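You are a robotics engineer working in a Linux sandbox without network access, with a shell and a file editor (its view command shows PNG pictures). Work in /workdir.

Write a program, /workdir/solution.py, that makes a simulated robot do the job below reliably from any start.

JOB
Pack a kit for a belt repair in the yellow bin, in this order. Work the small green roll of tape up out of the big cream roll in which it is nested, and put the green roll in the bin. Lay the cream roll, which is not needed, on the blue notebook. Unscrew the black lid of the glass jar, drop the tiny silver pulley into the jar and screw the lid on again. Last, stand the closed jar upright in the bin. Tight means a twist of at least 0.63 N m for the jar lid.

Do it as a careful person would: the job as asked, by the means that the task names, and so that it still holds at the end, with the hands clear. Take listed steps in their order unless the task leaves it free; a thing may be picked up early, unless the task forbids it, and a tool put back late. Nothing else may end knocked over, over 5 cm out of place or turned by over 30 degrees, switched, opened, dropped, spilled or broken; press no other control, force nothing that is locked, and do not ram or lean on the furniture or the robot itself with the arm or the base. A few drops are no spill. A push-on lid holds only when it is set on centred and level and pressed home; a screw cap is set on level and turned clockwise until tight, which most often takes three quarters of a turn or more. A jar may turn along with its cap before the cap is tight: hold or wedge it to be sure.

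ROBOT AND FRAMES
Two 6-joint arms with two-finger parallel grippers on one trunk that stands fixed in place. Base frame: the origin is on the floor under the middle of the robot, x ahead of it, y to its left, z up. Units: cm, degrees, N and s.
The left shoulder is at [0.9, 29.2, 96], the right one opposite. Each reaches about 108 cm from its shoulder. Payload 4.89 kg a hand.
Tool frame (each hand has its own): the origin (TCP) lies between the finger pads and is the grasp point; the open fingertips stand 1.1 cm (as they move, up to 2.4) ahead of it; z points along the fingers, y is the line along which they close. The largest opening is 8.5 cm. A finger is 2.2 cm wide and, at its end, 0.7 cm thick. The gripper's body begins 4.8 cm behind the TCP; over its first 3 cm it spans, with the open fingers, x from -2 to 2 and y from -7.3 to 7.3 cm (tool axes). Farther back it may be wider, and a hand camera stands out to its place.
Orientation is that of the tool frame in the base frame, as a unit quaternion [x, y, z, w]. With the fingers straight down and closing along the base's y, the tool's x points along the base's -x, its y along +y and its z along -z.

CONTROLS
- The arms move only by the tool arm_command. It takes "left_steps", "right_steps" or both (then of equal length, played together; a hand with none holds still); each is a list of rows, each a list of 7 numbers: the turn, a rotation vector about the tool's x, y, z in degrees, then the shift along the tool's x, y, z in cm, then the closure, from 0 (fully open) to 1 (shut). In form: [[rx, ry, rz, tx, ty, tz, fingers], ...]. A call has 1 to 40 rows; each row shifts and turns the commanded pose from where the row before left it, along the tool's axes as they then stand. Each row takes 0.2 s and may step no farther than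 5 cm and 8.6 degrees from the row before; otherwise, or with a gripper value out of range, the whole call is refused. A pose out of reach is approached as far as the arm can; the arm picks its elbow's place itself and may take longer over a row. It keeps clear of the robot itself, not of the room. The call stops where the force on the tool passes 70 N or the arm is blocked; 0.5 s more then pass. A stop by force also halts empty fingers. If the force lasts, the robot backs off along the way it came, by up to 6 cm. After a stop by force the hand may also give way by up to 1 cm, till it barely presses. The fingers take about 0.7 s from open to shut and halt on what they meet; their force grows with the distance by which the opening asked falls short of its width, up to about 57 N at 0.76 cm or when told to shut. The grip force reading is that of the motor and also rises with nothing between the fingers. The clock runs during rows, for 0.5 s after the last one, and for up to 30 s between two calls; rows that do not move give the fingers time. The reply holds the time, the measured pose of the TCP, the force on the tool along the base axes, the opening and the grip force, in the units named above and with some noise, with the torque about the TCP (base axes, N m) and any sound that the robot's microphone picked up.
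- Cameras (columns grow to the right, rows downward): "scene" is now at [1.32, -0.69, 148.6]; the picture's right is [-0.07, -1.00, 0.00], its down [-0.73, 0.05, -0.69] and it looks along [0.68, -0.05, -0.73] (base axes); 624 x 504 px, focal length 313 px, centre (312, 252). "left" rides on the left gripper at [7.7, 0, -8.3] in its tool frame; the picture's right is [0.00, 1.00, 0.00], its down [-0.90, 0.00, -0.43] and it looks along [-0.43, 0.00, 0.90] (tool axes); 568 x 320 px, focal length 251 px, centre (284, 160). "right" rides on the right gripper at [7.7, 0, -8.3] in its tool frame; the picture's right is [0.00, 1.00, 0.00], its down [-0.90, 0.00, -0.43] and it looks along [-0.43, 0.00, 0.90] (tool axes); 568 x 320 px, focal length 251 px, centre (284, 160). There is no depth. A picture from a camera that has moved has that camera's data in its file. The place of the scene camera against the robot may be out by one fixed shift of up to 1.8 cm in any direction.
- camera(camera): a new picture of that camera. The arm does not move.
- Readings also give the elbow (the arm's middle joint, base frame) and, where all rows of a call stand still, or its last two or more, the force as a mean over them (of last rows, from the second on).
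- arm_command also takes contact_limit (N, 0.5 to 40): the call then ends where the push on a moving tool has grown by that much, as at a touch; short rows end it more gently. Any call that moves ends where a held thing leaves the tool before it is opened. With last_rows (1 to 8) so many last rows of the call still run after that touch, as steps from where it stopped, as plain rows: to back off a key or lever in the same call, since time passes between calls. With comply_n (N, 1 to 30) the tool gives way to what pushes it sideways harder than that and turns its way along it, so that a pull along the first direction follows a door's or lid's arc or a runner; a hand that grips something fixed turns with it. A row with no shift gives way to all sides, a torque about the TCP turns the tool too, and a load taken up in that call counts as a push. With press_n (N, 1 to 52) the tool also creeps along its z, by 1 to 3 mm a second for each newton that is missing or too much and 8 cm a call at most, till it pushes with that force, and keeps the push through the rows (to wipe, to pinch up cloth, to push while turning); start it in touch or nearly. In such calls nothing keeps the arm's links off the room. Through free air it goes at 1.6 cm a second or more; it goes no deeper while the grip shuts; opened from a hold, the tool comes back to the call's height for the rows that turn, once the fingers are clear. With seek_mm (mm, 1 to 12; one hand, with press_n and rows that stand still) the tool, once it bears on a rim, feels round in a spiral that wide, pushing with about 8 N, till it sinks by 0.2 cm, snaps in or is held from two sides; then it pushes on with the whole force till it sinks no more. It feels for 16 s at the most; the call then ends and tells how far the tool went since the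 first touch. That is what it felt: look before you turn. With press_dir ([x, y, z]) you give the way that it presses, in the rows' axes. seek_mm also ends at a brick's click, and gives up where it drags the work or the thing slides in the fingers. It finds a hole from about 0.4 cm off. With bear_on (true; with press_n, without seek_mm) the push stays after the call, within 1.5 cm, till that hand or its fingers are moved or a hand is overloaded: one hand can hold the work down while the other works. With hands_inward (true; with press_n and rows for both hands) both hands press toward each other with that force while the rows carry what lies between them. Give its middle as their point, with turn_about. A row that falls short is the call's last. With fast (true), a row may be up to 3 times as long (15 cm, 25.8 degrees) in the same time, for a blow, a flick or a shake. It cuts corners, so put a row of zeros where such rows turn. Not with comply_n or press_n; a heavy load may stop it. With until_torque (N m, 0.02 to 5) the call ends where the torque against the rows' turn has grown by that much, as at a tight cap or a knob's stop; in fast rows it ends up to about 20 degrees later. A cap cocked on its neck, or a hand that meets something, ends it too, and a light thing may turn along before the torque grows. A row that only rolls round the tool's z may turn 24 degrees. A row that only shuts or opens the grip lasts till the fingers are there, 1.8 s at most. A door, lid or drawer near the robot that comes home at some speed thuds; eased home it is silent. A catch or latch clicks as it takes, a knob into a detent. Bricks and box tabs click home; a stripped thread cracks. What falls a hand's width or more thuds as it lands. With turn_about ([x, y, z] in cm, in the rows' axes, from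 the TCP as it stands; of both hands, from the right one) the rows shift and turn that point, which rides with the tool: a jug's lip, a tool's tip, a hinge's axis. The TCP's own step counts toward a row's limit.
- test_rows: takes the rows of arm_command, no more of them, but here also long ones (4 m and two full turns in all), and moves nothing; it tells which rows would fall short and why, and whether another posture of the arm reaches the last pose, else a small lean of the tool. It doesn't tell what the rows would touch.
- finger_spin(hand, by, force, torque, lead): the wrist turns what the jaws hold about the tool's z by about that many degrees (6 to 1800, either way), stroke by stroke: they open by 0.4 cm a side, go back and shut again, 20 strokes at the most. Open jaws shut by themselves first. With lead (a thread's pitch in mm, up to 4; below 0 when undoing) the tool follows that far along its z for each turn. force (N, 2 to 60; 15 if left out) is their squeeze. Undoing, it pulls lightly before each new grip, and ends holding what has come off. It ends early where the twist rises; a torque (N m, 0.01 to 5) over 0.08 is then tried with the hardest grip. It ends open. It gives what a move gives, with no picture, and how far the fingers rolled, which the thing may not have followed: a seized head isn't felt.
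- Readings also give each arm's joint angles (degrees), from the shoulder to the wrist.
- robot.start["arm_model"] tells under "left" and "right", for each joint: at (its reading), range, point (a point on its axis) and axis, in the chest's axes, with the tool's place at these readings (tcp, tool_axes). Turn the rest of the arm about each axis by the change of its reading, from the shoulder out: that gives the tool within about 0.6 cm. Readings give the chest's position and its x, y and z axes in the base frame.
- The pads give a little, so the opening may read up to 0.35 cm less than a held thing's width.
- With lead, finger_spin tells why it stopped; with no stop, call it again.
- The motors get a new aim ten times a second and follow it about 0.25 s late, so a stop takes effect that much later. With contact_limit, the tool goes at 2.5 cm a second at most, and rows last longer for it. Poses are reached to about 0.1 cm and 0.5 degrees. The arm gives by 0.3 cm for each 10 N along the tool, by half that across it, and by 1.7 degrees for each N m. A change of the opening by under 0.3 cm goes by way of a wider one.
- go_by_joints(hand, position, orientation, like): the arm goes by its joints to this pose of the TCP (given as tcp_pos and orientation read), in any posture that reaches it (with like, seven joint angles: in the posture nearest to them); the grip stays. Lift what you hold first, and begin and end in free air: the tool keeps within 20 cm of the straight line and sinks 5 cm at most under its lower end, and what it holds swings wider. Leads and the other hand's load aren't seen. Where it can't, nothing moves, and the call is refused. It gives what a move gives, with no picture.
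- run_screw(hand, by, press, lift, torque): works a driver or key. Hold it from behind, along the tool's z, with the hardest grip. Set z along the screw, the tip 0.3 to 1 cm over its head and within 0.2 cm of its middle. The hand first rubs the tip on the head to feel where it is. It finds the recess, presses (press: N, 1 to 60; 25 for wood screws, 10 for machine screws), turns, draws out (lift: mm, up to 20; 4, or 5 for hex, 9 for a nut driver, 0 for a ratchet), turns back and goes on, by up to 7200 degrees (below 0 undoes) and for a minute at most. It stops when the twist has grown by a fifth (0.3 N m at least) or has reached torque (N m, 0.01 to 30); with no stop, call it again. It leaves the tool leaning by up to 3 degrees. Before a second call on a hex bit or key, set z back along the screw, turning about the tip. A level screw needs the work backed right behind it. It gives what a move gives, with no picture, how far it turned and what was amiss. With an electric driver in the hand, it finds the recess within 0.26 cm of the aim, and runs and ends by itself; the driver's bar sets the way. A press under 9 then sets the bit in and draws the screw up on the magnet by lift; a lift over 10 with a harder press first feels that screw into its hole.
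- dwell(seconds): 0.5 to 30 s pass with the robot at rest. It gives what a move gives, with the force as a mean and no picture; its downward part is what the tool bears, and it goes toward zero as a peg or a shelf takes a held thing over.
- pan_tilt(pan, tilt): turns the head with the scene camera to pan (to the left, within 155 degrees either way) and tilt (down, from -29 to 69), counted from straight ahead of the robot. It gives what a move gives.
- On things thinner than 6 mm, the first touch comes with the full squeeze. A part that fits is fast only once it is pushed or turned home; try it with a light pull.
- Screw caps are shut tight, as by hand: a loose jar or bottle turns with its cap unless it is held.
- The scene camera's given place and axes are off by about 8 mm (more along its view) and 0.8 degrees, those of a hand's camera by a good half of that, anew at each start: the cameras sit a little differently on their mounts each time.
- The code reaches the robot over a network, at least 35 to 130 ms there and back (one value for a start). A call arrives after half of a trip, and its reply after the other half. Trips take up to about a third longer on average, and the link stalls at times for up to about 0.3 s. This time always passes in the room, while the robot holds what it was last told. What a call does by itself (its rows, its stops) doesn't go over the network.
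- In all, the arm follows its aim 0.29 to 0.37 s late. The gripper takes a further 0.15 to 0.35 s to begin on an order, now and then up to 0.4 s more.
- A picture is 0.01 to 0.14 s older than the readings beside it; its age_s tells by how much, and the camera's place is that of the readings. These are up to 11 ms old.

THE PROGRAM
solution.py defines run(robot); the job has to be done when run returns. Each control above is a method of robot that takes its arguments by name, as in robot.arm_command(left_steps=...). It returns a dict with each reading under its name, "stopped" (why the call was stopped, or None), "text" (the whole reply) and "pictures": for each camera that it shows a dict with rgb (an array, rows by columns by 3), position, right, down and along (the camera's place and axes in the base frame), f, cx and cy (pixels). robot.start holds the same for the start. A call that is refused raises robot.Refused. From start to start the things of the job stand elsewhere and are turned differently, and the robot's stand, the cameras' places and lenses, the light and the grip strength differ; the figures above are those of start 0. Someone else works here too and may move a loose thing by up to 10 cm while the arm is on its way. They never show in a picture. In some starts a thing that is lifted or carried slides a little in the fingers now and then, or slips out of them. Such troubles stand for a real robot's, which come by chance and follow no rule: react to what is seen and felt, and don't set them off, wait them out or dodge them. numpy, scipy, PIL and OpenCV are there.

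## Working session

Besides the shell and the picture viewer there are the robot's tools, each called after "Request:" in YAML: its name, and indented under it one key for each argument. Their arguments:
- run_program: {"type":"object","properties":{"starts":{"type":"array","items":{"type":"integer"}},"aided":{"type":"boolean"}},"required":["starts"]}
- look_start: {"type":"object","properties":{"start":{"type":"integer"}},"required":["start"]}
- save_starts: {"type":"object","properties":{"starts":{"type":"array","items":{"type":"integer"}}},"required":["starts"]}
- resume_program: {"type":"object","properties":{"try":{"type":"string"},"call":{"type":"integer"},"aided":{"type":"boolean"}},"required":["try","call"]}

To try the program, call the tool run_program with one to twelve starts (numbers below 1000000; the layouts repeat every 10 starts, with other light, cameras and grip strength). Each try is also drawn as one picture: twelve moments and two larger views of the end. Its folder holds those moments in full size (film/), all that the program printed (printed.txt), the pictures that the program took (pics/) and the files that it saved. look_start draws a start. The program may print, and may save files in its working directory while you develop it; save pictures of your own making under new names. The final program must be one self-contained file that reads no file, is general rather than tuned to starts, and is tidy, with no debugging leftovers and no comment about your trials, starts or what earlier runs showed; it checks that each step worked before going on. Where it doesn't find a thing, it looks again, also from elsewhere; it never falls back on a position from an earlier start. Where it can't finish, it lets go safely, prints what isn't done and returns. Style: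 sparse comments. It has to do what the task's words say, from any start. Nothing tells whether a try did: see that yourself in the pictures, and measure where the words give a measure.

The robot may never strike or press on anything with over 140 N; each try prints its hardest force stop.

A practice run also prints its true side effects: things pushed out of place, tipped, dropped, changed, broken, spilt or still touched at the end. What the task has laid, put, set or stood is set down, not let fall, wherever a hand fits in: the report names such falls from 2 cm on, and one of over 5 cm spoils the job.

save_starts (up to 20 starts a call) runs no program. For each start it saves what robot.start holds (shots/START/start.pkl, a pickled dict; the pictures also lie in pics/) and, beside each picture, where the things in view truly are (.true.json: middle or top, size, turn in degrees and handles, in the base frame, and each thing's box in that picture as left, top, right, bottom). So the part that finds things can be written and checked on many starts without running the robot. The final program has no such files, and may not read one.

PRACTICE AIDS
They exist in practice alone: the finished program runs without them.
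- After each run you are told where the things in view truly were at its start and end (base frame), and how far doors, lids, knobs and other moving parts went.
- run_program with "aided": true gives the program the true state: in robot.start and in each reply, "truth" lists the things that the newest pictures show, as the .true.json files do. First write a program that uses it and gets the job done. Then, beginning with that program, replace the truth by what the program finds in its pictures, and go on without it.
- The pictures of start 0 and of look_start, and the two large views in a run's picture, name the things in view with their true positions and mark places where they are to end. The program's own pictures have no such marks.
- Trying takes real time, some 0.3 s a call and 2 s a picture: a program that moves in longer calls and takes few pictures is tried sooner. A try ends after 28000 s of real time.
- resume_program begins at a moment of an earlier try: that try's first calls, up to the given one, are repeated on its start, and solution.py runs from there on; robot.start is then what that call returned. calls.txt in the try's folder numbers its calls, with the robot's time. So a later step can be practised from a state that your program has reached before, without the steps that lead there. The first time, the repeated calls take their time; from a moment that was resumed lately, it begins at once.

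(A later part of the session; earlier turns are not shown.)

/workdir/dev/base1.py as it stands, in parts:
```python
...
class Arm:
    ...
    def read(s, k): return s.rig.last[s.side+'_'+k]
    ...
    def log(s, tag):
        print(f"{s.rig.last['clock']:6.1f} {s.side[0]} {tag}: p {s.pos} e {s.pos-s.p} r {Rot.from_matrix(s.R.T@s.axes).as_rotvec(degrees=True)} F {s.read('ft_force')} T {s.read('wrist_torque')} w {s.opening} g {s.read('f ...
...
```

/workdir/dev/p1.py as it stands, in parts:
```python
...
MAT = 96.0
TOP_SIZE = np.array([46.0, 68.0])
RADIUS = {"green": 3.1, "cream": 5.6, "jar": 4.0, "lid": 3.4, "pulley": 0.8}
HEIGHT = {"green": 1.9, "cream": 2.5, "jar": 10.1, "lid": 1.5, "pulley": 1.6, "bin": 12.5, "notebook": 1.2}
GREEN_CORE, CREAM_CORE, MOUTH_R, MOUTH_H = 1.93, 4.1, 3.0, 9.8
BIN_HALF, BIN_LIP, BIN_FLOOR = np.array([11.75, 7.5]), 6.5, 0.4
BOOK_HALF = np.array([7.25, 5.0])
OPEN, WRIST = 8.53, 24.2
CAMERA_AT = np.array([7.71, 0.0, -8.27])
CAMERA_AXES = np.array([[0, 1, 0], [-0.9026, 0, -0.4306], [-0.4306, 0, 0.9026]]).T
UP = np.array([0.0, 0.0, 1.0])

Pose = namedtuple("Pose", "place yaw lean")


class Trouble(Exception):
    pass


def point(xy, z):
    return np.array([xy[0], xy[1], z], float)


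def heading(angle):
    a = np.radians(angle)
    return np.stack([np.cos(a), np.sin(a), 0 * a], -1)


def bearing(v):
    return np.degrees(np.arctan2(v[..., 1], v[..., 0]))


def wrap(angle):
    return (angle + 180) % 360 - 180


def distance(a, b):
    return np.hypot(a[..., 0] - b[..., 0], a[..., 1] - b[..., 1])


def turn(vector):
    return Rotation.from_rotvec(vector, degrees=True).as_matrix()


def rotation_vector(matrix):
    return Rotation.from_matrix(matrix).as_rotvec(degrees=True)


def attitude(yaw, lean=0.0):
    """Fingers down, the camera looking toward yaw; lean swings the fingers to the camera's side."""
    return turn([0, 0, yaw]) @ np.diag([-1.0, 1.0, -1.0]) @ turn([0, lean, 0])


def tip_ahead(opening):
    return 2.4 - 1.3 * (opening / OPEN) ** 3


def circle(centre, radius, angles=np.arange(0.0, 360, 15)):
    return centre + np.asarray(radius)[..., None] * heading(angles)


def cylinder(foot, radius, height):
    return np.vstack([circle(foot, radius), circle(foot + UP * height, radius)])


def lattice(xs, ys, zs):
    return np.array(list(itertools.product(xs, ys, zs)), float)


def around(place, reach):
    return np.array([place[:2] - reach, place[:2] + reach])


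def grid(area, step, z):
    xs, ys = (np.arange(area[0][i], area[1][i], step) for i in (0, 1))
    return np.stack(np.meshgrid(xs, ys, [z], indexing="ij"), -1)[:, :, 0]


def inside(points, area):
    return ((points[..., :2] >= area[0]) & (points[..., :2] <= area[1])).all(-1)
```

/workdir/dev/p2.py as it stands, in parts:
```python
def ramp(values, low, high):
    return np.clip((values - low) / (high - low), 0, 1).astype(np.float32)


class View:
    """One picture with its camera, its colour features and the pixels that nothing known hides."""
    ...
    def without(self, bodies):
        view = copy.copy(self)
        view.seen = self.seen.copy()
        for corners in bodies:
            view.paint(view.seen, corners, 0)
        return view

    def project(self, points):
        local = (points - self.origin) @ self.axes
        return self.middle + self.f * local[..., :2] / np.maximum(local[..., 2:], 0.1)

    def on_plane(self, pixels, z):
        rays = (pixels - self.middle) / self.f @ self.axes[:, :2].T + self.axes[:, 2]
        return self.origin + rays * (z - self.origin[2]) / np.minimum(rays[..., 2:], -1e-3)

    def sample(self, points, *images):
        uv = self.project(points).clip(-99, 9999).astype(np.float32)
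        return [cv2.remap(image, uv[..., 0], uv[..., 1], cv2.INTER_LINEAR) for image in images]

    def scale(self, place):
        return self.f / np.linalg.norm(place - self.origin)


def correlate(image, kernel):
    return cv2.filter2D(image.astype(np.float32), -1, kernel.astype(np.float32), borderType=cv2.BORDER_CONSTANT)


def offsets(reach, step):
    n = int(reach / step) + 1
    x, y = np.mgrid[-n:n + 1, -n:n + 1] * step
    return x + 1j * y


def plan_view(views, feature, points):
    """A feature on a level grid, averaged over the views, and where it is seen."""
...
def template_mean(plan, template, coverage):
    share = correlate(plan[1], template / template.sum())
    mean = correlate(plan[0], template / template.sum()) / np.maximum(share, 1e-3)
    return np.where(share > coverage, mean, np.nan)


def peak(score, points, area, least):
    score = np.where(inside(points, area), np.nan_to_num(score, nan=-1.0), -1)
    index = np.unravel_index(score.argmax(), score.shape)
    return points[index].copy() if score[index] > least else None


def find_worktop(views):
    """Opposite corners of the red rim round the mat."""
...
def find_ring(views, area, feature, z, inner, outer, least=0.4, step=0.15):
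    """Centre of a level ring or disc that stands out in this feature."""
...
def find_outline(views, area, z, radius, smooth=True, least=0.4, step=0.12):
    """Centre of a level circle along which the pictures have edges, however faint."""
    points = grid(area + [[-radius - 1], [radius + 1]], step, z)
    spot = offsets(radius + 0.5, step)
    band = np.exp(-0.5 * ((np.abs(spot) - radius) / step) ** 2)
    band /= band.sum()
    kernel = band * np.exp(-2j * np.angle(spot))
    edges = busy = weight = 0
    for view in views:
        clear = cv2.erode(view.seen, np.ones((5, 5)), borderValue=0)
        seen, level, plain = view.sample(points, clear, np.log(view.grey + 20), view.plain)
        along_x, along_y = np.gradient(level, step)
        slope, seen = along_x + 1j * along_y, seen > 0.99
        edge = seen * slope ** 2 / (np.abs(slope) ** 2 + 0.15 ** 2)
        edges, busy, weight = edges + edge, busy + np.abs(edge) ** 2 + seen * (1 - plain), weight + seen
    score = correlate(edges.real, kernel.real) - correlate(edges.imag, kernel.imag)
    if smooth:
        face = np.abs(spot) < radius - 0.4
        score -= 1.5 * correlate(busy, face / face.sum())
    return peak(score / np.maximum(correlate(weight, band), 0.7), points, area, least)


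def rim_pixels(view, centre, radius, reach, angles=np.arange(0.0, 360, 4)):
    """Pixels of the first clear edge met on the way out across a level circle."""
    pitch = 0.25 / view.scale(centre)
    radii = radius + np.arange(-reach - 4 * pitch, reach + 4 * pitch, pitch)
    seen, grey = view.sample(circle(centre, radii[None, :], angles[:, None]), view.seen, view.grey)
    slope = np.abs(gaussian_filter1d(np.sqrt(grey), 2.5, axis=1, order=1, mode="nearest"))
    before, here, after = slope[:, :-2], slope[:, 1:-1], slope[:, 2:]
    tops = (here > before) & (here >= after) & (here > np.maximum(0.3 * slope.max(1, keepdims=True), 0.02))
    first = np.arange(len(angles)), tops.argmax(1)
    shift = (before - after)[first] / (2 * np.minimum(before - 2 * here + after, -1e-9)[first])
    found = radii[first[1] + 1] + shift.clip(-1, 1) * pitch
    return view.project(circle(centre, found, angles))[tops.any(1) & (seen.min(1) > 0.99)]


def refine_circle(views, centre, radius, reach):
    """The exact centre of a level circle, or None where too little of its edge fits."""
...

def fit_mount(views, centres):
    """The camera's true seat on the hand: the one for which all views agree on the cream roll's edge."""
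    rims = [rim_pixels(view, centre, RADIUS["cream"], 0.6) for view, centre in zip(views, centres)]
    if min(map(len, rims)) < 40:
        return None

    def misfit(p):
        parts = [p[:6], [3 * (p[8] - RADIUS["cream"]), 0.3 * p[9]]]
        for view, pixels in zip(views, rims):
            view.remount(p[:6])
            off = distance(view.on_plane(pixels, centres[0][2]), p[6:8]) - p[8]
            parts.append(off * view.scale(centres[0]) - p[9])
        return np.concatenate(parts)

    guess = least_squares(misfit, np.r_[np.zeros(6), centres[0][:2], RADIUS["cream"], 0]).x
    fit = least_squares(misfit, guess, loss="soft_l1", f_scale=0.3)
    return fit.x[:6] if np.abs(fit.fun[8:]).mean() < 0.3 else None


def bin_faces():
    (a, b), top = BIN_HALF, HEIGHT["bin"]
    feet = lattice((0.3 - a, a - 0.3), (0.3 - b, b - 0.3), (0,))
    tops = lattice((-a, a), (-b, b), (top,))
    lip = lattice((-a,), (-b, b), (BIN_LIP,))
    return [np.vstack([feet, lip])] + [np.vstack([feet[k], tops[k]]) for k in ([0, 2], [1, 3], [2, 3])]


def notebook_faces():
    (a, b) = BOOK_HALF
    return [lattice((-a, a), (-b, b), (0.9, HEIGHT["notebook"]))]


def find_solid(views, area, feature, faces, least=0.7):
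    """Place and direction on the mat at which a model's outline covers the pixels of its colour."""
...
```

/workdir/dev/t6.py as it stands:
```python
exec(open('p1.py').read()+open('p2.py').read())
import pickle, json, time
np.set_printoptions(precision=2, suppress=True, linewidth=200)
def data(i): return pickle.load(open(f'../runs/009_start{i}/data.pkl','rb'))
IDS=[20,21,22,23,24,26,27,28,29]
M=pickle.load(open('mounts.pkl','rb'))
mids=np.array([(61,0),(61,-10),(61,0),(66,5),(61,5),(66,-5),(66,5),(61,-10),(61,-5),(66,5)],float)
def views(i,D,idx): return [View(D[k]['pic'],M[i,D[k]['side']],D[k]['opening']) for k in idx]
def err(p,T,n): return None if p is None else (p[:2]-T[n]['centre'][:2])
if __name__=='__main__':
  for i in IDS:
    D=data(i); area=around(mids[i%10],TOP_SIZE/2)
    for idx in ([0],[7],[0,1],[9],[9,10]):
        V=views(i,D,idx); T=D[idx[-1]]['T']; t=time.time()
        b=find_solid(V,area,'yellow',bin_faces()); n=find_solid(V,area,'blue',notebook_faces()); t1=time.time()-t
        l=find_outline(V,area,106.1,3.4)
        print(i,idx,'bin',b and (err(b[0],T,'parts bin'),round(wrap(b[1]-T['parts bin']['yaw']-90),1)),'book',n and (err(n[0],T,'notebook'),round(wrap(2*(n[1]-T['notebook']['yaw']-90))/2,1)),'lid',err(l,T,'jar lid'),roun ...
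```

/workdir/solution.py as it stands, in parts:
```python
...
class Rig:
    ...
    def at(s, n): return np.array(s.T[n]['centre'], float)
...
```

```bash
cd /workdir/dev && cat > t9.py <<'E'
exec(open('t6.py').read().split("if __name__")[0])
def terms(views, area, z, radius, t0, t1, step=0.12):
    points = grid(area + [[-radius - 1], [radius + 1]], step, z)
    spot = offsets(radius + 0.5, step)
    band = np.exp(-0.5 * ((np.abs(spot) - radius) / step) ** 2); band /= band.sum()
    kernel = band * np.exp(-2j * np.angle(spot))
    edges = busy = weight = col = 0
    for view in views:
        clear = cv2.erode(view.seen, np.ones((5, 5)), borderValue=0)
        seen, level, plain = view.sample(points, clear, cv2.GaussianBlur(np.log(view.grey + 20),(0,0),.7), view.plain)
        along_x, along_y = np.gradient(level, step)
        slope, seen = along_x + 1j * along_y, seen > 0.99
        p=np.abs(slope)**2
        edges = edges+ seen * slope ** 2 / (p + t0 ** 2); busy=busy+seen*p/(p+t1**2); weight=weight+seen; col=col+seen*(1-plain)
    n=np.maximum(correlate(weight, band), 0.7); face = np.abs(spot) < radius - 0.4; face=face/face.sum()
    return points,(correlate(edges.real, kernel.real) - correlate(edges.imag, kernel.imag))/n, correlate(busy,face)/n, correlate(col,face)/n
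for t0,t1,w in ((.15,.6,3),(.08,.6,3),(.08,1,5)):
  print(t0,t1,w)
  for i in IDS:
    D=data(i); area=around(mids[i%10],TOP_SIZE/2); s=''
    for idx in ([0,1],[9],[10],[9,10],[16],[17],[18]):
        V=views(i,D,idx); T=D[idx[-1]]['T']; J=np.array(T['jar lid']['centre'])
        P,e,b,c=terms(V,area,106.1,3.4,t0,t1); d=distance(P,J); sc=e-w*b-2*c; sc[~inside(P,area-[[-4],[4]])]=-9
        k=np.unravel_index(np.where(d<1.5,sc,-9).argmax(),d.shape)
        s+='%4.2f %4.2f %5.2f/%5.2f d%.1f|'%(e[k],b[k],sc[k],sc[d>1.5].max(),d[k])
    print(s)
E
python3 t9.py
```

```text
0.15 0.6 3
0.00 -0.00  0.00/ 0.20 d1.1|0.73 0.06  0.55/ 0.26 d0.3|0.00 -0.00  0.00/ 0.19 d0.7|0.73 0.06  0.55/ 0.26 d0.3|0.67 0.10  0.37/ 0.18 d0.4|0.35 0.02  0.29/ 0.13 d0.1|0.39 0.01  0.37/ 0.21 d0.0|
0.00 -0.00  0.00/ 0.23 d0.6|0.75 0.04  0.62/ 0.19 d0.2|0.30 0.02  0.24/ 0.20 d0.3|0.74 0.05  0.60/ 0.25 d0.2|0.57 0.12  0.22/ 0.17 d0.4|0.37 0.03  0.28/ 0.15 d0.0|0.38 0.01  0.34/ 0.22 d0.0|
0.01 0.00  0.01/ 0.21 d1.5|0.56 0.01  0.54/ 0.26 d0.1|0.64 0.03  0.54/ 0.22 d0.3|0.65 0.03  0.56/ 0.16 d0.1|0.47 0.06  0.30/ 0.16 d0.1|0.39 0.01  0.35/ 0.28 d0.2|0.48 0.00  0.47/ 0.26 d0.1|
0.00 -0.00  0.00/ 0.34 d0.6|0.64 0.02  0.58/ 0.21 d0.1|0.64 0.02  0.58/ 0.21 d0.1|0.63 0.02  0.57/ 0.38 d0.1|0.48 0.07  0.26/ 0.13 d0.1|0.39 0.02  0.32/ 0.18 d0.1|0.50 0.01  0.46/ 0.14 d0.1|
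0.00 -0.00  0.00/ 0.27 d0.6|0.70 0.04  0.58/ 0.19 d0.1|0.20 0.01  0.17/ 0.23 d0.9|0.70 0.03  0.60/ 0.19 d0.1|0.62 0.13  0.23/ 0.18 d0.4|0.48 0.04  0.37/ 0.14 d0.1|0.48 0.01  0.45/ 0.16 d0.1|
0.01 0.00  0.01/ 0.22 d1.5|0.69 0.05  0.55/ 0.19 d0.1|0.81 0.10  0.49/ 0.26 d0.2|0.72 0.07  0.52/ 0.28 d0.2|0.66 0.16  0.18/ 0.26 d0.5|0.43 0.04  0.31/ 0.16 d0.1|0.40 0.01  0.36/ 0.18 d0.2|
-0.00 -0.00  0.00/ 0.23 d0.8|0.72 0.04  0.61/ 0.24 d0.0|0.70 0.04  0.59/ 0.25 d0.2|0.71 0.04  0.58/ 0.31 d0.1|0.42 0.11  0.10/ 0.18 d0.1|0.44 0.03  0.35/ 0.19 d0.2|0.54 0.01  0.52/ 0.22 d0.1|
0.15 0.01  0.13/ 0.20 d1.5|0.62 0.02  0.55/ 0.25 d0.1|0.76 0.06  0.58/ 0.17 d0.3|0.61 0.04  0.50/ 0.27 d0.1|0.54 0.07  0.34/ 0.20 d0.3|0.38 0.01  0.35/ 0.25 d0.1|0.38 0.00  0.37/ 0.22 d0.0|
0.25 0.00  0.25/ 0.29 d0.1|0.71 0.06  0.54/ 0.21 d0.3|0.71 0.08  0.47/ 0.18 d0.2|0.66 0.06  0.47/ 0.13 d0.3|0.57 0.13  0.18/ 0.20 d0.5|0.38 0.03  0.30/ 0.18 d0.2|0.48 0.01  0.46/ 0.19 d0.2|
0.08 0.6 3
0.00 -0.00  0.00/ 0.24 d1.1|0.76 0.06  0.58/ 0.30 d0.3|0.00 -0.00  0.00/ 0.28 d1.5|0.76 0.06  0.58/ 0.30 d0.3|0.71 0.10  0.41/ 0.21 d0.4|0.39 0.02  0.33/ 0.20 d0.1|0.43 0.01  0.40/ 0.22 d0.0|
0.00 -0.00  0.00/ 0.28 d0.6|0.77 0.04  0.64/ 0.28 d0.2|0.30 0.02  0.25/ 0.28 d0.3|0.75 0.05  0.61/ 0.28 d0.2|0.66 0.13  0.26/ 0.24 d0.5|0.42 0.04  0.31/ 0.22 d0.1|0.41 0.01  0.37/ 0.24 d0.0|
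0.01 0.00  0.01/ 0.26 d1.5|0.58 0.01  0.55/ 0.36 d0.1|0.66 0.03  0.57/ 0.28 d0.3|0.66 0.03  0.57/ 0.23 d0.1|0.48 0.06  0.31/ 0.20 d0.1|0.44 0.01  0.39/ 0.39 d0.2|0.52 0.00  0.51/ 0.35 d0.2|
-0.00 -0.00  0.00/ 0.36 d0.6|0.66 0.02  0.60/ 0.27 d0.1|0.65 0.02  0.59/ 0.29 d0.1|0.66 0.02  0.60/ 0.44 d0.1|0.56 0.10  0.28/ 0.18 d0.3|0.41 0.02  0.34/ 0.27 d0.1|0.52 0.01  0.48/ 0.18 d0.1|
0.00 -0.00  0.00/ 0.30 d0.4|0.72 0.04  0.61/ 0.27 d0.1|0.20 0.01  0.18/ 0.28 d0.9|0.72 0.03  0.63/ 0.24 d0.1|0.66 0.13  0.27/ 0.27 d0.4|0.51 0.04  0.40/ 0.19 d0.1|0.52 0.01  0.48/ 0.25 d0.1|
0.01 0.00  0.01/ 0.30 d1.5|0.72 0.05  0.59/ 0.26 d0.1|0.83 0.10  0.51/ 0.27 d0.2|0.75 0.07  0.55/ 0.35 d0.2|0.69 0.16  0.21/ 0.29 d0.5|0.45 0.04  0.34/ 0.20 d0.1|0.44 0.01  0.40/ 0.21 d0.2|
0.00 -0.00  0.00/ 0.34 d0.8|0.74 0.04  0.63/ 0.33 d0.0|0.72 0.04  0.61/ 0.33 d0.2|0.73 0.04  0.60/ 0.34 d0.1|0.48 0.13  0.11/ 0.23 d0.4|0.46 0.03  0.37/ 0.25 d0.2|0.57 0.01  0.55/ 0.25 d0.1|
0.16 0.01  0.14/ 0.22 d1.5|0.67 0.02  0.60/ 0.33 d0.1|0.79 0.06  0.61/ 0.25 d0.3|0.65 0.04  0.54/ 0.32 d0.1|0.60 0.07  0.39/ 0.23 d0.4|0.42 0.01  0.38/ 0.28 d0.1|0.42 0.00  0.40/ 0.26 d0.0|
0.25 0.00  0.25/ 0.34 d0.1|0.76 0.06  0.59/ 0.28 d0.3|0.73 0.08  0.49/ 0.27 d0.2|0.72 0.07  0.51/ 0.22 d0.3|0.61 0.13  0.22/ 0.22 d0.5|0.42 0.03  0.33/ 0.21 d0.3|0.54 0.01  0.52/ 0.21 d0.2|
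0.08 1 5
0.00 -0.00  0.00/ 0.26 d1.1|0.76 0.02  0.64/ 0.37 d0.3|0.00 -0.00  0.00/ 0.31 d1.5|0.76 0.02  0.64/ 0.37 d0.3|0.71 0.05  0.48/ 0.22 d0.4|0.39 0.01  0.35/ 0.25 d0.1|0.43 0.00  0.41/ 0.22 d0.0|
0.00 -0.00  0.00/ 0.31 d1.5|0.77 0.02  0.68/ 0.31 d0.2|0.30 0.01  0.27/ 0.31 d0.3|0.75 0.02  0.66/ 0.29 d0.2|0.61 0.06  0.31/ 0.26 d0.4|0.42 0.02  0.34/ 0.25 d0.1|0.41 0.01  0.39/ 0.20 d0.0|
0.01 0.00  0.01/ 0.28 d1.5|0.58 0.00  0.56/ 0.40 d0.1|0.66 0.01  0.60/ 0.30 d0.3|0.66 0.01  0.60/ 0.27 d0.1|0.48 0.02  0.37/ 0.26 d0.1|0.44 0.01  0.41/ 0.40 d0.2|0.52 0.00  0.51/ 0.37 d0.2|
0.00 -0.00  0.00/ 0.37 d1.0|0.66 0.01  0.62/ 0.31 d0.1|0.65 0.01  0.61/ 0.32 d0.1|0.66 0.01  0.62/ 0.44 d0.1|0.49 0.03  0.33/ 0.23 d0.1|0.41 0.01  0.36/ 0.29 d0.1|0.52 0.00  0.50/ 0.23 d0.1|
0.00 -0.00  0.00/ 0.32 d1.2|0.72 0.02  0.64/ 0.29 d0.1|0.17 0.00  0.17/ 0.31 d1.0|0.72 0.01  0.66/ 0.28 d0.1|0.64 0.06  0.34/ 0.27 d0.4|0.51 0.01  0.43/ 0.22 d0.1|0.52 0.00  0.49/ 0.28 d0.1|
0.01 0.00  0.01/ 0.31 d1.5|0.72 0.02  0.63/ 0.29 d0.1|0.83 0.04  0.61/ 0.29 d0.2|0.75 0.03  0.61/ 0.35 d0.2|0.69 0.08  0.28/ 0.30 d0.5|0.45 0.02  0.37/ 0.24 d0.1|0.44 0.00  0.42/ 0.26 d0.2|
0.00 -0.00  0.00/ 0.36 d1.0|0.74 0.02  0.66/ 0.38 d0.0|0.72 0.02  0.64/ 0.37 d0.2|0.73 0.02  0.64/ 0.35 d0.1|0.43 0.05  0.19/ 0.23 d0.1|0.46 0.01  0.40/ 0.26 d0.2|0.57 0.00  0.56/ 0.26 d0.1|
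0.16 0.00  0.15/ 0.25 d1.5|0.67 0.01  0.62/ 0.38 d0.1|0.79 0.03  0.65/ 0.29 d0.3|0.65 0.01  0.57/ 0.35 d0.1|0.60 0.03  0.44/ 0.24 d0.4|0.42 0.00  0.40/ 0.30 d0.1|0.42 0.00  0.41/ 0.28 d0.0|
0.25 0.00  0.25/ 0.35 d0.1|0.76 0.03  0.62/ 0.31 d0.3|0.73 0.03  0.57/ 0.30 d0.2|0.72 0.03  0.56/ 0.25 d0.3|0.61 0.06  0.30/ 0.23 d0.5|0.42 0.01  0.36/ 0.22 d0.3|0.54 0.00  0.52/ 0.27 d0.2|
```

```bash
cd /workdir/dev && python3 - <<'E'
s=open('p2.py').read()
a=s.index('    edges = busy = weight = 0'); b=s.index('def rim_pixels')
s=s[:a]+'''    edges = rough = weight = 0
    for view in views:
        clear = cv2.erode(view.seen, np.ones((5, 5)), borderValue=0)
        level = cv2.GaussianBlur(np.log(view.grey + 20), (0, 0), 0.7)
        seen, level, plain = view.sample(points, clear, level, view.plain)
        along_x, along_y = np.gradient(level, step)
        slope, seen = along_x + 1j * along_y, seen > 0.99
        power = np.abs(slope) ** 2
        edges += seen * slope ** 2 / (power + 0.15 ** 2)
        rough += seen * (3 * power / (power + 0.6 ** 2) + 2 * (1 - plain))
        weight += seen
    score = correlate(edges.real, kernel.real) - correlate(edges.imag, kernel.imag)
    if smooth:
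        face = np.abs(spot) < radius - 0.4
        score -= correlate(rough, face / face.sum())
    return peak(score / np.maximum(correlate(weight, band), 0.7), points, area, least)


'''+s[b:]
open('p2.py','w').write(s)
E
cat > t10.py <<'E'
exec(open('t6.py').read().split("if __name__")[0])
from PIL import Image
def f(e): return '   None    ' if e is None else '%5.2f %5.2f'%tuple(e)
rows=[]
for i in IDS:
    D=data(i); area=around(mids[i%10],TOP_SIZE/2); s=''; row=[]
    for idx in ([9],[16],[17],[18]):
        V=views(i,D,idx); T=D[idx[-1]]['T']; J=point(T['jar lid']['centre'],106.1)
        r=refine_circle(V,J+[.2,-.15,0],3.4,.5); r2=refine_circle(V,J+[1.5,1,0],3.4,.5)
        s+=f'{f(err(r,T,"jar lid"))} {"-" if r2 is None else "X"}|'
        v=V[0]; P=grid(around(J,5),.045,106.1)[:220,:220]; im=v.sample(P,D[idx[0]]['pic']['rgb'])[0]; im=(255*(im/255.)**.6).astype(np.uint8)
        for q in v.on_plane(rim_pixels(v,J,3.4,.5),106.1):
            a,b=((q-P[0,0])[:2]/.045).round().astype(int); im[a-1:a+1,b-1:b+1]=(255,0,255)
        row.append(im)
    rows.append(np.hstack(row))
    # pulley
    for idx in ([9,10],[0,1,9,10],[19]):
        V=views(i,D,idx); T=D[idx[-1]]['T']; C=lambda n:point(T[n]['centre'],MAT)
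        bodies=[cylinder(C('wash jar'),4.5,10.5),cylinder(C('masking tape'),6,2.6),cylinder(C('insulating tape'),3.4,2),
            C('notebook')+lattice((-7.8,7.8),(-5.7,5.7),(0,1.4))@turn([0,0,T['notebook']['yaw']+90]).T,
            C('parts bin')+lattice((-12,12),(-7.8,7.8),(0,12.7))@turn([0,0,T['parts bin']['yaw']+90]).T]
        V=[v.without(bodies) for v in V]
        P=grid(area,.1,MAT+.9); plan=plan_view(V,'shiny',P); rad=np.abs(offsets(2.8,.1))
        sc=np.nan_to_num(template_mean(plan,rad<.8,.6)-template_mean(plan,(rad>1.5)&(rad<2.6),.4)); sc[~inside(P,area+[[1.5],[-1.5]])]=0
        d=distance(P,C('belt pulley')); k=np.unravel_index(np.where(d<1.5,sc,-9).argmax(),d.shape)
        s+=' P %s %.2f/%.2f'%(f(err(P[k],T,'belt pulley')),sc[k],sc[d>1.8].max())
    print(i,s)
Image.fromarray(np.vstack([np.hstack(rows[k:k+2]) for k in (0,2,4,6)])).save('../v/m.png')
E
python3 t10.py
```

```text
20 -0.06  0.00 X|-0.09 -0.04 -|-0.02  0.01 X|-0.07 -0.03 -| P -0.10  0.00 0.78/0.12 P -0.20  0.20 0.78/0.10 P  0.10  0.00 0.91/0.04
21 -0.02 -0.07 X| 0.00 -0.00 -|-0.00 -0.04 -|-0.04 -0.06 -| P  0.10  0.10 0.93/0.07 P  0.00  0.20 0.76/0.07 P  0.20 -0.10 0.88/0.01
22 -0.03  0.06 -| 0.04 -0.01 X| 0.08 -0.00 X| 0.16  0.04 X| P  0.00 -0.70 0.60/0.20 P -0.10 -0.10 0.67/0.20 P  0.20  0.00 0.75/0.05
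23  0.03  0.17 -| 0.02  0.06 X|-0.04  0.07 X|-0.05  0.06 X| P  0.20  0.00 0.75/0.06 P  0.20  0.10 0.70/0.06 P  0.20 -0.10 0.70/0.00
24 -0.13 -0.13 -|-0.05  0.06 X|-0.05  0.04 -|-0.08  0.02 X| P -0.10  0.00 0.55/0.21 P  0.00  0.20 0.70/0.21 P  0.10  0.10 0.44/0.00
26 -0.07 -0.04 -| 0.02 -0.01 X| 0.00 -0.06 -|-0.03 -0.07 X| P -0.10  0.10 0.94/0.13 P -0.20  0.60 0.75/0.13 P  0.20  0.00 0.88/0.05
27 -0.04 -0.04 -|-0.02 -0.09 X|-0.04 -0.06 -|-0.03 -0.07 -| P  0.00  0.10 0.93/0.16 P -0.10  0.20 0.82/0.16 P  0.20  0.00 0.93/0.09
28 -0.11  0.09 X|-0.03 -0.02 -|-0.04  0.01 -|-0.09  0.04 X| P -0.10  0.00 0.73/0.09 P -0.10  0.10 0.76/0.09 P  0.20  0.10 0.69/0.00
29 -0.12 -0.08 -|-0.07 -0.38 X|-0.07 -0.06 -|-0.07 -0.07 -| P -0.10  0.10 0.86/0.10 P -0.10  0.20 0.77/0.28 P  0.10  0.00 0.87/0.19
```

View /workdir/v/m.png

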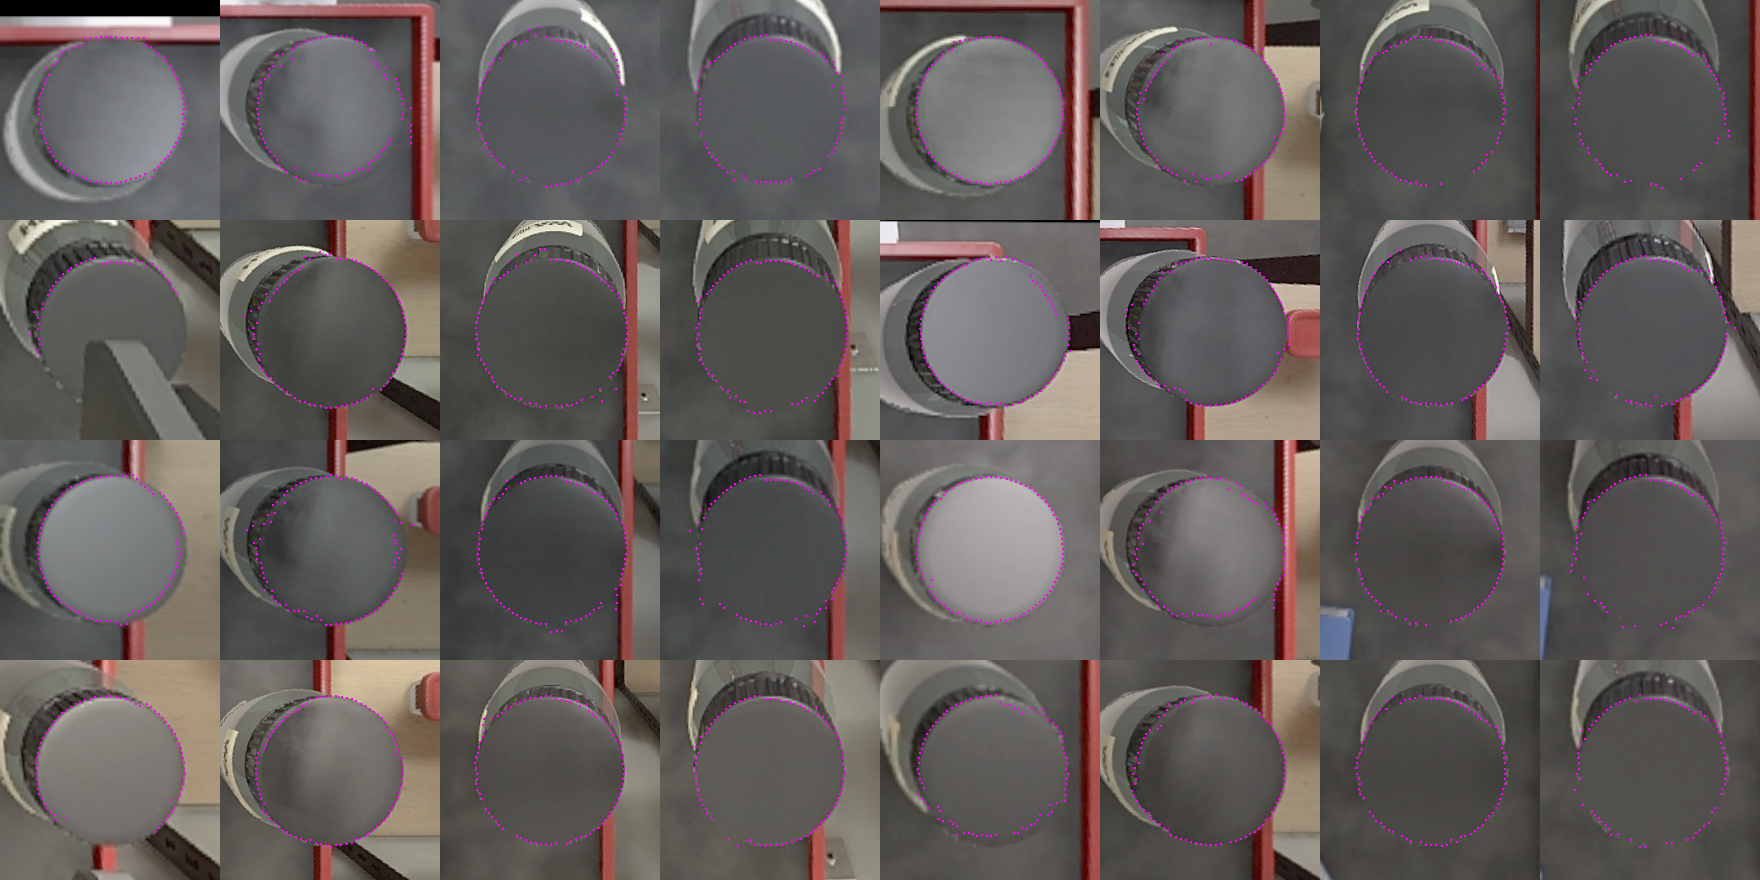

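```bash
cd /workdir/dev && python3 - <<'E'
s=open('p2.py').read()
a=s.index('def rim_pixels'); b=s.index('def fit_mount')
s=s[:a]+'''def rim_edges(view, centre, radius, reach, share, angles=np.arange(0.0, 360, 3)):
    """Pixels and strengths of the edges met on spokes across a level circle, and the spokes in view."""
    pitch = 0.25 / view.scale(centre)
    radii = radius + np.arange(-reach - 4 * pitch, reach + 4 * pitch, pitch)
    seen, grey = view.sample(circle(centre, radii[None, :], angles[:, None]), view.seen, view.grey)
    slope = np.abs(gaussian_filter1d(np.sqrt(grey), 2.5, axis=1, order=1, mode="nearest"))
    before, here, after = slope[:, :-2], slope[:, 1:-1], slope[:, 2:]
    clear = seen.min(1, keepdims=True) > 0.99
    tops = clear & (here > before) & (here >= after) & (here > share * slope.max(1, keepdims=True))
    spoke, index = np.nonzero(tops)
    shift = (before - after)[tops] / (2 * (before - 2 * here + after)[tops])
    return view.project(circle(centre, radii[index + 1] + shift * pitch, angles[spoke])), here[tops], clear.sum()


def refine_circle(views, centre, radius, reach, least=0.36):
    """The exact centre of a level circle that lies within reach of the guess."""
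    edges = [rim_edges(view, centre, radius, reach + 0.15, 0.1) for view in views]
    rim = np.vstack([view.on_plane(pixels, centre[2]) for view, (pixels, _, _) in zip(views, edges)])
    weights = ramp(np.concatenate([edge[1] for edge in edges]), 0.01, 0.04)
    area = around(centre, reach)
    points = grid(area, 0.025, centre[2])
    off = distance(points[:, :, None], rim) - radius
    score = np.max([np.exp(-0.5 * ((off - bias) / 0.05) ** 2) @ weights for bias in (-0.08, -0.04, 0, 0.04)], 0)
    return peak(score / max(sum(edge[2] for edge in edges), 70), points, area, least)


'''+s[b:]
s=s.replace('rims = [rim_pixels(view, centre, RADIUS["cream"], 0.6) for','rims = [rim_edges(view, centre, RADIUS["cream"], 0.6, 0.9)[0] for')
open('p2.py','w').write(s)
E
cat > t11.py <<'E'
exec(open('t6.py').read().split("if __name__")[0])
def f(e): return '   None    ' if e is None else '%5.2f %5.2f'%tuple(e)
_p=peak
def peak(score,points,area,least):
    global S; S=np.nanmax(score); return _p(score,points,area,0)
for i in IDS:
    D=data(i); area=around(mids[i%10],TOP_SIZE/2); s=''
    for idx in ([9],[16],[17],[18]):
        V=views(i,D,idx); T=D[idx[-1]]['T']; J=point(T['jar lid']['centre'],106.1)
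        r=refine_circle(V,J+[.2,-.15,0],3.4,.5); s1=S; s2=0
        for o in ([1.5,1,0],[-1.5,0,0],[0,-1.2,0],[-3,-3,0]): refine_circle(V,J+o,3.4,.5); s2=max(s2,S)
        s+=f'{f(err(r,T,"jar lid"))} {s1:.2f}/{s2:.2f}|'
    for idx in ([0],[8]):
        V=views(i,D,idx); T=D[idx[-1]]['T']; J=point(T['insulating tape']['centre'],97.9)
        r=refine_circle(V,J+[.1,-.1,0],GREEN_CORE,.3); s+=f' G{f(err(r,T,"insulating tape"))} {S:.2f}'
    for side,idx in (('right',range(2,7)),):
        V=[View(D[k]['pic'],opening=D[k]['opening']) for k in idx]
        C=[find_ring([v],area,'pale',98.5,CREAM_CORE,5.6) for v in V]
        m=fit_mount(V,C); s+=' %.2f'%np.abs(m-M[i,side]).max()
    print(i,s)
E
python3 t11.py
```

```text
20 -0.08 -0.03 0.70/0.46|-0.13 -0.08 0.71/0.50|-0.03  0.02 0.70/0.47|-0.10 -0.05 0.57/0.38| G 0.05  0.00 0.55 G 0.05 -0.20 0.63 0.00
21 -0.03 -0.07 0.82/0.43| 0.02 -0.02 0.85/0.43|-0.00 -0.05 0.69/0.46|-0.05 -0.05 0.53/0.34| G 0.12 -0.05 0.55 G 0.07 -0.28 0.60 0.01
22 -0.07  0.07 0.58/0.39| 0.05 -0.00 0.88/0.33| 0.10 -0.00 0.83/0.46| 0.05  0.05 0.59/0.37| G-0.17 -0.20 0.60 G 0.12 -0.25 0.60 0.01
23  0.02  0.17 0.76/0.46|-0.00  0.07 0.87/0.41|-0.03  0.07 0.83/0.43|-0.05  0.07 0.70/0.36| G 0.02 -0.07 0.57 G   None     0.00 0.03
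24 -0.05  0.05 0.73/0.32|-0.05  0.07 0.83/0.41|-0.05  0.05 0.78/0.46|-0.10  0.02 0.62/0.35| G 0.20  0.05 0.57 G-0.12 -0.17 0.57 0.01
26 -0.10 -0.05 0.64/0.36| 0.05 -0.03 0.80/0.49|-0.00 -0.05 0.76/0.50|-0.05 -0.05 0.55/0.35| G 0.17  0.18 0.52 G   None     0.00 0.02
27 -0.05 -0.05 0.79/0.34|-0.03 -0.08 0.89/0.41|-0.03 -0.08 0.79/0.44|-0.03 -0.13 0.72/0.34| G 0.15  0.18 0.54 G 0.07 -0.17 0.61 0.01
28 -0.03  0.07 0.65/0.30|-0.05 -0.00 0.78/0.37|-0.03 -0.00 0.73/0.49|-0.00  0.10 0.56/0.34| G-0.12  0.13 0.56 G 0.25 -0.12 0.61 0.01
29 -0.03 -0.10 0.63/0.35|-0.05 -0.05 0.91/0.44|-0.05 -0.08 0.86/0.41|-0.08 -0.08 0.73/0.35| G-0.15  0.15 0.54 G   None     0.00 0.02
```

```bash
cd /workdir/dev && python3 - <<'E'
s=open('p2.py').read()
s=s.replace('''    slope = np.abs(gaussian_filter1d(np.sqrt(grey), 2.5, axis=1, order=1, mode="nearest"))
''','''    slope = np.abs(gaussian_filter(np.sqrt(grey), (1.5, 2.5), order=(0, 1), mode=("wrap", "nearest")))
''').replace("clear = seen.min(1, keepdims=True) > 0.99","clear = gaussian_filter(seen.min(1, keepdims=True), 1.5, mode=\"wrap\") > 0.99").replace("0.01, 0.04)","0.012, 0.035)")
open('p2.py','w').write(s)
s=open('p1.py').read().replace("gaussian_filter1d","gaussian_filter"); open('p1.py','w').write(s)
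s=open('t11.py').read().replace("r=refine_circle(V,J+[.1,-.1,0],GREEN_CORE,.3)","r=find_ring(V,around(J,1),'green',97.9,GREEN_CORE,3.1,step=.05)"); open('t11.py','w').write(s)
E
python3 t11.py
```

```text
20 -0.08 -0.03 0.72/0.49|-0.13 -0.10 0.71/0.45|-0.03  0.02 0.72/0.48|-0.13  0.07 0.54/0.38| G-0.15 -0.25 0.84 G-0.10 -0.05 0.90 0.00
21 -0.03 -0.07 0.83/0.45|-0.00  0.00 0.87/0.44|-0.00 -0.05 0.75/0.48|-0.05 -0.05 0.50/0.35| G-0.10 -0.10 0.85 G-0.10 -0.05 0.89 0.01
22 -0.05  0.10 0.50/0.37| 0.03 -0.00 0.90/0.32| 0.10 -0.00 0.85/0.47| 0.03  0.07 0.59/0.40| G 0.05 -0.15 0.85 G-0.00 -0.10 0.89 0.01
23  0.02  0.17 0.79/0.50|-0.00  0.07 0.89/0.38|-0.03  0.07 0.81/0.44|-0.05  0.07 0.74/0.38| G 0.25  0.10 0.88 G   None     nan 0.04
24 -0.05  0.05 0.74/0.37|-0.05  0.07 0.85/0.42|-0.05  0.05 0.83/0.46|-0.10  0.02 0.63/0.35| G 0.10 -0.10 0.82 G 0.05  0.15 0.84 0.01
26 -0.10 -0.05 0.65/0.41| 0.05 -0.03 0.81/0.50|-0.03 -0.05 0.75/0.48|-0.10 -0.03 0.55/0.36| G-0.10 -0.05 0.78 G   None     -0.02 0.01
27 -0.05 -0.05 0.84/0.42|-0.03 -0.08 0.90/0.40|-0.03 -0.05 0.84/0.44|-0.03 -0.13 0.74/0.34| G-0.00  0.15 0.70 G-0.05  0.05 0.86 0.01
28 -0.03  0.07 0.67/0.34|-0.03 -0.00 0.79/0.36|-0.03 -0.00 0.73/0.49|-0.00  0.10 0.57/0.36| G 0.10 -0.10 0.84 G 0.10  0.00 0.88 0.01
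29 -0.03 -0.10 0.64/0.33|-0.05 -0.03 0.95/0.42|-0.05 -0.08 0.84/0.43|-0.08 -0.10 0.74/0.36| G-0.15 -0.05 0.80 G   None     nan 0.01/workdir/dev/t11.py:5: RuntimeWarning: All-NaN slice encountered
  global S; S=np.nanmax(score); return _p(score,points,area,0)
```

```bash
cd /workdir/dev && sed -i 's/def refine_circle(views, centre, radius, reach, least=0.36)/def refine_circle(views, centre, radius, reach=0.55, least=0.5)/' p2.py && cat > p3.py <<'E'
class Block:
    """An upright box with rounded corners that stands on the mat."""

    def __init__(self, centre, top, half=(0, 0), angle=0.0, radius=0.0):
        self.centre, self.top, self.half, self.radius = point(centre, MAT), top, np.array(half), radius
        self.axes = turn([0, 0, angle])

    def gap(self, points):
        beyond = np.abs((points - self.centre) @ self.axes[:, :2]) - self.half
        return np.linalg.norm(beyond.clip(0), axis=-1) + beyond.max(-1).clip(max=0) - self.radius

    def corners(self, margin):
        feet = self.centre + lattice(*np.outer(self.half, (-1, 1)), (0,)) @ self.axes.T
        return np.vstack([cylinder(foot, self.radius + margin, self.top - MAT + margin) for foot in feet])


def boxes(centre, angle, rows):
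    """Blocks from rows of (along, across, half length, half width, top) in a turned frame."""
    return [Block(centre + turn([0, 0, angle]) @ [u, v, 0], top, (a, b), angle) for u, v, a, b, top in rows]


def clearance(points, blocks):
    return np.min([np.maximum(block.gap(points), points[..., 2] - block.top).min(-1) for block in blocks], 0)


def hand_points(opening):
    """Points on the outside of fingers, links, body and camera, in the tool frame."""
    half, tip, span = opening / 2, tip_ahead(opening), 6.4 + 0.9 * opening / OPEN
    profile = np.array([(1.1, half, tip), (1.1, half + 0.7, tip), (1.1, half + 1.15, tip - 0.6),
                        (1.1, half + 1.15, tip - 3), (1.5, half + 2.8, tip - 4.5), (2, span, -5.5), (2, span, -7.8)])
    profile = np.vstack([profile, (profile[3:-1] + profile[4:]) / 2])
    parts = [profile * [x, y, 1] for x in (-1, 0, 1) for y in (-1, 1)]
    parts += [circle(UP * z, radius, np.arange(0.0, 360, 30)) for z, radius in ((-7.8, 3.8), (-11, 3.8), (-19, 5))]
    return np.vstack(parts + [lattice((6.8, 7.9, 9, 10), (-1.4, 0, 1.4), (-8.55,))])


class Link:
    def __init__(self, robot):
        self.robot, self.readings = robot, robot.start

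    def call(self, name, **arguments):
        """Runs a control and tells why it was stopped, if it was."""
        try:
            self.readings = getattr(self.robot, name)(**arguments)
        except self.robot.Refused as refusal:
            raise Trouble(f"{name} was refused: {refusal}") from refusal
        return self.readings["stopped"]

    def picture(self, camera):
        return self.robot.camera(camera=camera)["pictures"][camera]


class Arm:
    def __init__(self, link, side):
        self.link, self.side, self.sign = link, side, 1 if side == "left" else -1
        self.base = np.add(link.readings["arm_model"][side]["point"][0], link.readings["chest position"])
        self.upright_joints = self.read("joint angles")
        self.mount, self.closure, self.loose = np.zeros(6), 0.0, OPEN
        self.load, self.foot_at, self.parked = None, None, False

    def read(self, name):
        return np.array(self.link.readings[f"{self.side}_{name}"], float)

    @property
    def place(self):
        return self.read("tcp_pos")

    @property
    def axes(self):
        return Rotation.from_quat(self.read("orientation")).as_matrix()

    @property
    def opening(self):
        return float(self.read("opening"))

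    @property
    def pose(self):
        """The yaw is counted on through half turns, as the last joint has it."""
        axes, joints = self.axes, self.read("joint angles")
        wound = self.sign * (joints[6] - joints[0])
        lean = np.degrees(np.arctan2(axes[2, 0], -axes[2, 2]))
        return Pose(self.place, wound + wrap(bearing(axes[:, 1]) - 90 - wound), lean)

    def posture(self, places, axes):
        """Wrist point, direction of the arm's plane and distance from shoulder to forearm's end."""
        wrist = places - WRIST * axes[:, 2]
        azimuth = bearing(wrist - self.base) + self.sign * np.degrees(
            np.arcsin(13.3 / np.maximum(distance(wrist, self.base), 14)))
        outward = np.cross(axes[:, 2], heading(azimuth + 90))
        end = wrist - 10 * outward / np.linalg.norm(outward, axis=-1, keepdims=True) - self.base
        return wrist, azimuth, np.hypot((end * heading(azimuth)).sum(-1), end[..., 2])

    def route(self, goal, step):
        """Poses from here to the goal, with gentle ends; the wrist keeps to a straight line."""
        start = self.pose
        swing = wrap(goal.yaw - start.yaw) if start.lean > 45 else goal.yaw - start.yaw
        first, last = attitude(start.yaw, start.lean), attitude(goal.yaw, goal.lean)
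        rest = rotation_vector(first.T @ self.axes)
        angle = np.hypot(swing, goal.lean - start.lean) + np.linalg.norm(rest)
        sweep = WRIST * np.radians(abs(swing)) * np.sin(np.radians(max(abs(start.lean), abs(goal.lean))))
        count = max((np.linalg.norm(goal.place - start.place) + 2 * sweep) / step, angle / 8)
        weights = np.array([0.4] + [1] * int(count) + [0.6, 0.3, 0.12, 0.05])
        poses = []
        for u in weights.cumsum() / weights.sum():
            yaw, lean = start.yaw + swing * u, start.lean + (goal.lean - start.lean) * u
            bow = attitude(yaw, lean)[:, 2] - (1 - u) * first[:, 2] - u * last[:, 2]
            place = start.place + (goal.place - start.place) * u + WRIST * bow * [1, 1, 0]
            poses.append((Pose(place, yaw, lean), attitude(yaw, lean) @ turn(rest * (1 - u))))
        return poses

    def play(self, rows, **options):
        for k in range(0, len(rows), 40):
            steps = [[*map(float, row), self.closure] for row in rows[k:k + 40]]
            stopped = self.link.call("arm_command", **{f"{self.side}_steps": steps}, **options)
            if stopped:
                return stopped
        return None

    def try_move(self, goal, step=4.0, **options):
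        rows, place, axes = [], self.place, self.axes
        for pose, turned in self.route(goal, step):
            rows.append([*rotation_vector(axes.T @ turned), *(axes.T @ (pose.place - place))])
            place, axes = pose.place, turned
        return self.play(rows, **options)

    def move(self, goal, step=4.0, **options):
        stopped = self.try_move(goal, step, **options)
        if self.load and not self.holds():
            raise Trouble(f"the {self.load} left the fingers")
        if stopped or np.linalg.norm(self.place - goal.place) > 1.5:
            raise Trouble(f"the {self.side} hand was stopped: {stopped}")

    def rise(self, z, step=4.0):
        if z > self.place[2] + 0.3:
            self.move(self.pose._replace(place=point(self.place, z)), step)

    def settle(self, goal):
        for _ in range(3):
            if distance(self.place, goal.place) > 0.06:
                self.move(goal, 1.0)

    def feel_to(self, goal, limit=6):
        self.move(goal, 1.0, contact_limit=limit)

    def touch_down(self, goal):
        """Lowers what is held till it bears; tells how far above the goal that was."""
        if self.place[2] > goal.place[2] + 1.3:
            stopped = self.try_move(lifted(goal, 1.0), 1.0, contact_limit=5)
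        else:
            stopped = None
        stopped = stopped or self.try_move(lifted(goal, -0.9), 0.12, contact_limit=4)
        if not self.holds():
            raise Trouble(f"the {self.load} left the fingers")
        if not stopped:
            raise Trouble(f"nothing bears the {self.load}")
        return self.place[2] - goal.place[2]

    def fingers(self, opening):
        self.closure = float(np.clip(1 - opening / OPEN, 0, 1))
        self.play([[0] * 6])

    def holds(self):
        grip = GRIPS[self.load]
        return grip.widths[0] < self.opening < grip.widths[1]

    def let_go(self):
        self.load = None
        self.fingers(self.loose)

    def load_points(self):
        """The held thing's outside in the tool frame."""
        if not self.load:
            return np.zeros((0, 3))
        name = GRIPS[self.load].thing
        return self.foot_at + cylinder(np.zeros(3), RADIUS[name], HEIGHT[name]) @ self.axes

    def swing(self, goal, like):
        """Changes the arm's posture on the way to the goal."""
        orientation = Rotation.from_matrix(attitude(goal.yaw, goal.lean)).as_quat()
        stopped = self.link.call("go_by_joints", hand=self.side, position=goal.place.tolist(),
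                                 orientation=orientation.tolist(), like=list(map(float, like)))
        if stopped:
            raise Trouble(f"the {self.side} arm was stopped: {stopped}")


E
cat > p4.py <<'E'
class Workplace:
    """What is known of the worktop and the things on it, and plans that keep clear of them."""

    def __init__(self, top):
        self.top = top
        self.at, self.angle = {}, {}
        self.lid_on, self.holder = True, None

    def outline(self, name):
        if name in RADIUS:
            return Block(self.at[name], self.at[name][2] + HEIGHT[name], radius=RADIUS[name])
        return Block(self.at[name], MAT + HEIGHT[name], BIN_HALF if name == "bin" else BOOK_HALF, self.angle[name])

    def lies_on(self, name, place):
        return name in self.at and self.outline(name).gap(place) < 0

    def ground(self, place):
        if self.lies_on("bin", place):
            return MAT + BIN_FLOOR
        return MAT + HEIGHT["notebook"] * self.lies_on("notebook", place)

    def holder_blocks(self):
        if self.holder is None:
            return []
        return boxes(self.holder.place, self.holder.yaw + 180, [
            (-3.3, 5.8, 4.6, 1.5, 104.3), (-3.3, -5.8, 4.6, 1.5, 104.3), (-19, 0, 11.2, 4.6, 113), (-32, -11, 15, 18, 135)])

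    def blocks(self, *skip):
        (a, b), rim, (deep, wide) = BIN_HALF, MAT + HEIGHT["bin"], TOP_SIZE / 2
        blocks = [self.outline(name) for name in self.at if name not in ("bin", *skip)] + self.holder_blocks()
        blocks += boxes(point(self.top.mean(0), MAT), 0, [(deep + 12, 0, 9.5, 99, 300)] + [
            row for s in (-1, 1) for row in ((s * deep, 0, 1, wide, MAT + 1.5), (0, s * wide, deep, 1, MAT + 1.5))])
        if "bin" in self.at:
            blocks += boxes(self.at["bin"], self.angle["bin"], [
                (a - 0.65, 0, 0.65, b, rim), (0.35 - a, 0, 0.35, b, MAT + BIN_LIP)] + [
                row for s in (-1, 1) for row in ((0, s * (b - 0.3), a, 0.3, rim), (0.35 - a, s * (b - 0.7), 0.35, 0.7, rim))])
        return blocks

    def find(self, name, views, near=None):
        """The middle of a thing's underside, searched all over the mat or close to a place; else None."""
        if name in ("bin", "notebook"):
            hidden = [self.outline("cream").corners(0.3)] if name == "notebook" and "cream" in self.at else []
            model = ("yellow", bin_faces()) if name == "bin" else ("blue", notebook_faces())
            fit = find_solid([view.without(hidden) for view in views], self.top, *model)
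            if fit:
                self.angle[name] = fit[1]
            return fit and fit[0]
        if near is not None:
            return self.find_round(name, views, around(near, 1.5), near[2], True)
        area = self.top + [[RADIUS[name] + 0.5], [-RADIUS[name] - 0.5]]
        foot = self.find_round(name, views, area, MAT, False)
        if foot is None and name == "jar" and "bin" in self.at:
            foot = self.find_round(name, views, around(self.at["bin"], 9), MAT + BIN_FLOOR, False)
        if foot is not None and self.ground(foot) != foot[2]:
            foot = self.find_round(name, views, around(foot, 2), self.ground(foot), False)
        return foot

    def find_round(self, name, views, area, ground, close):
        z = ground + HEIGHT[name]
        if name == "green":
            centre = find_ring(views, area, "green", z, GREEN_CORE, RADIUS[name], step=0.05 if close else 0.15)
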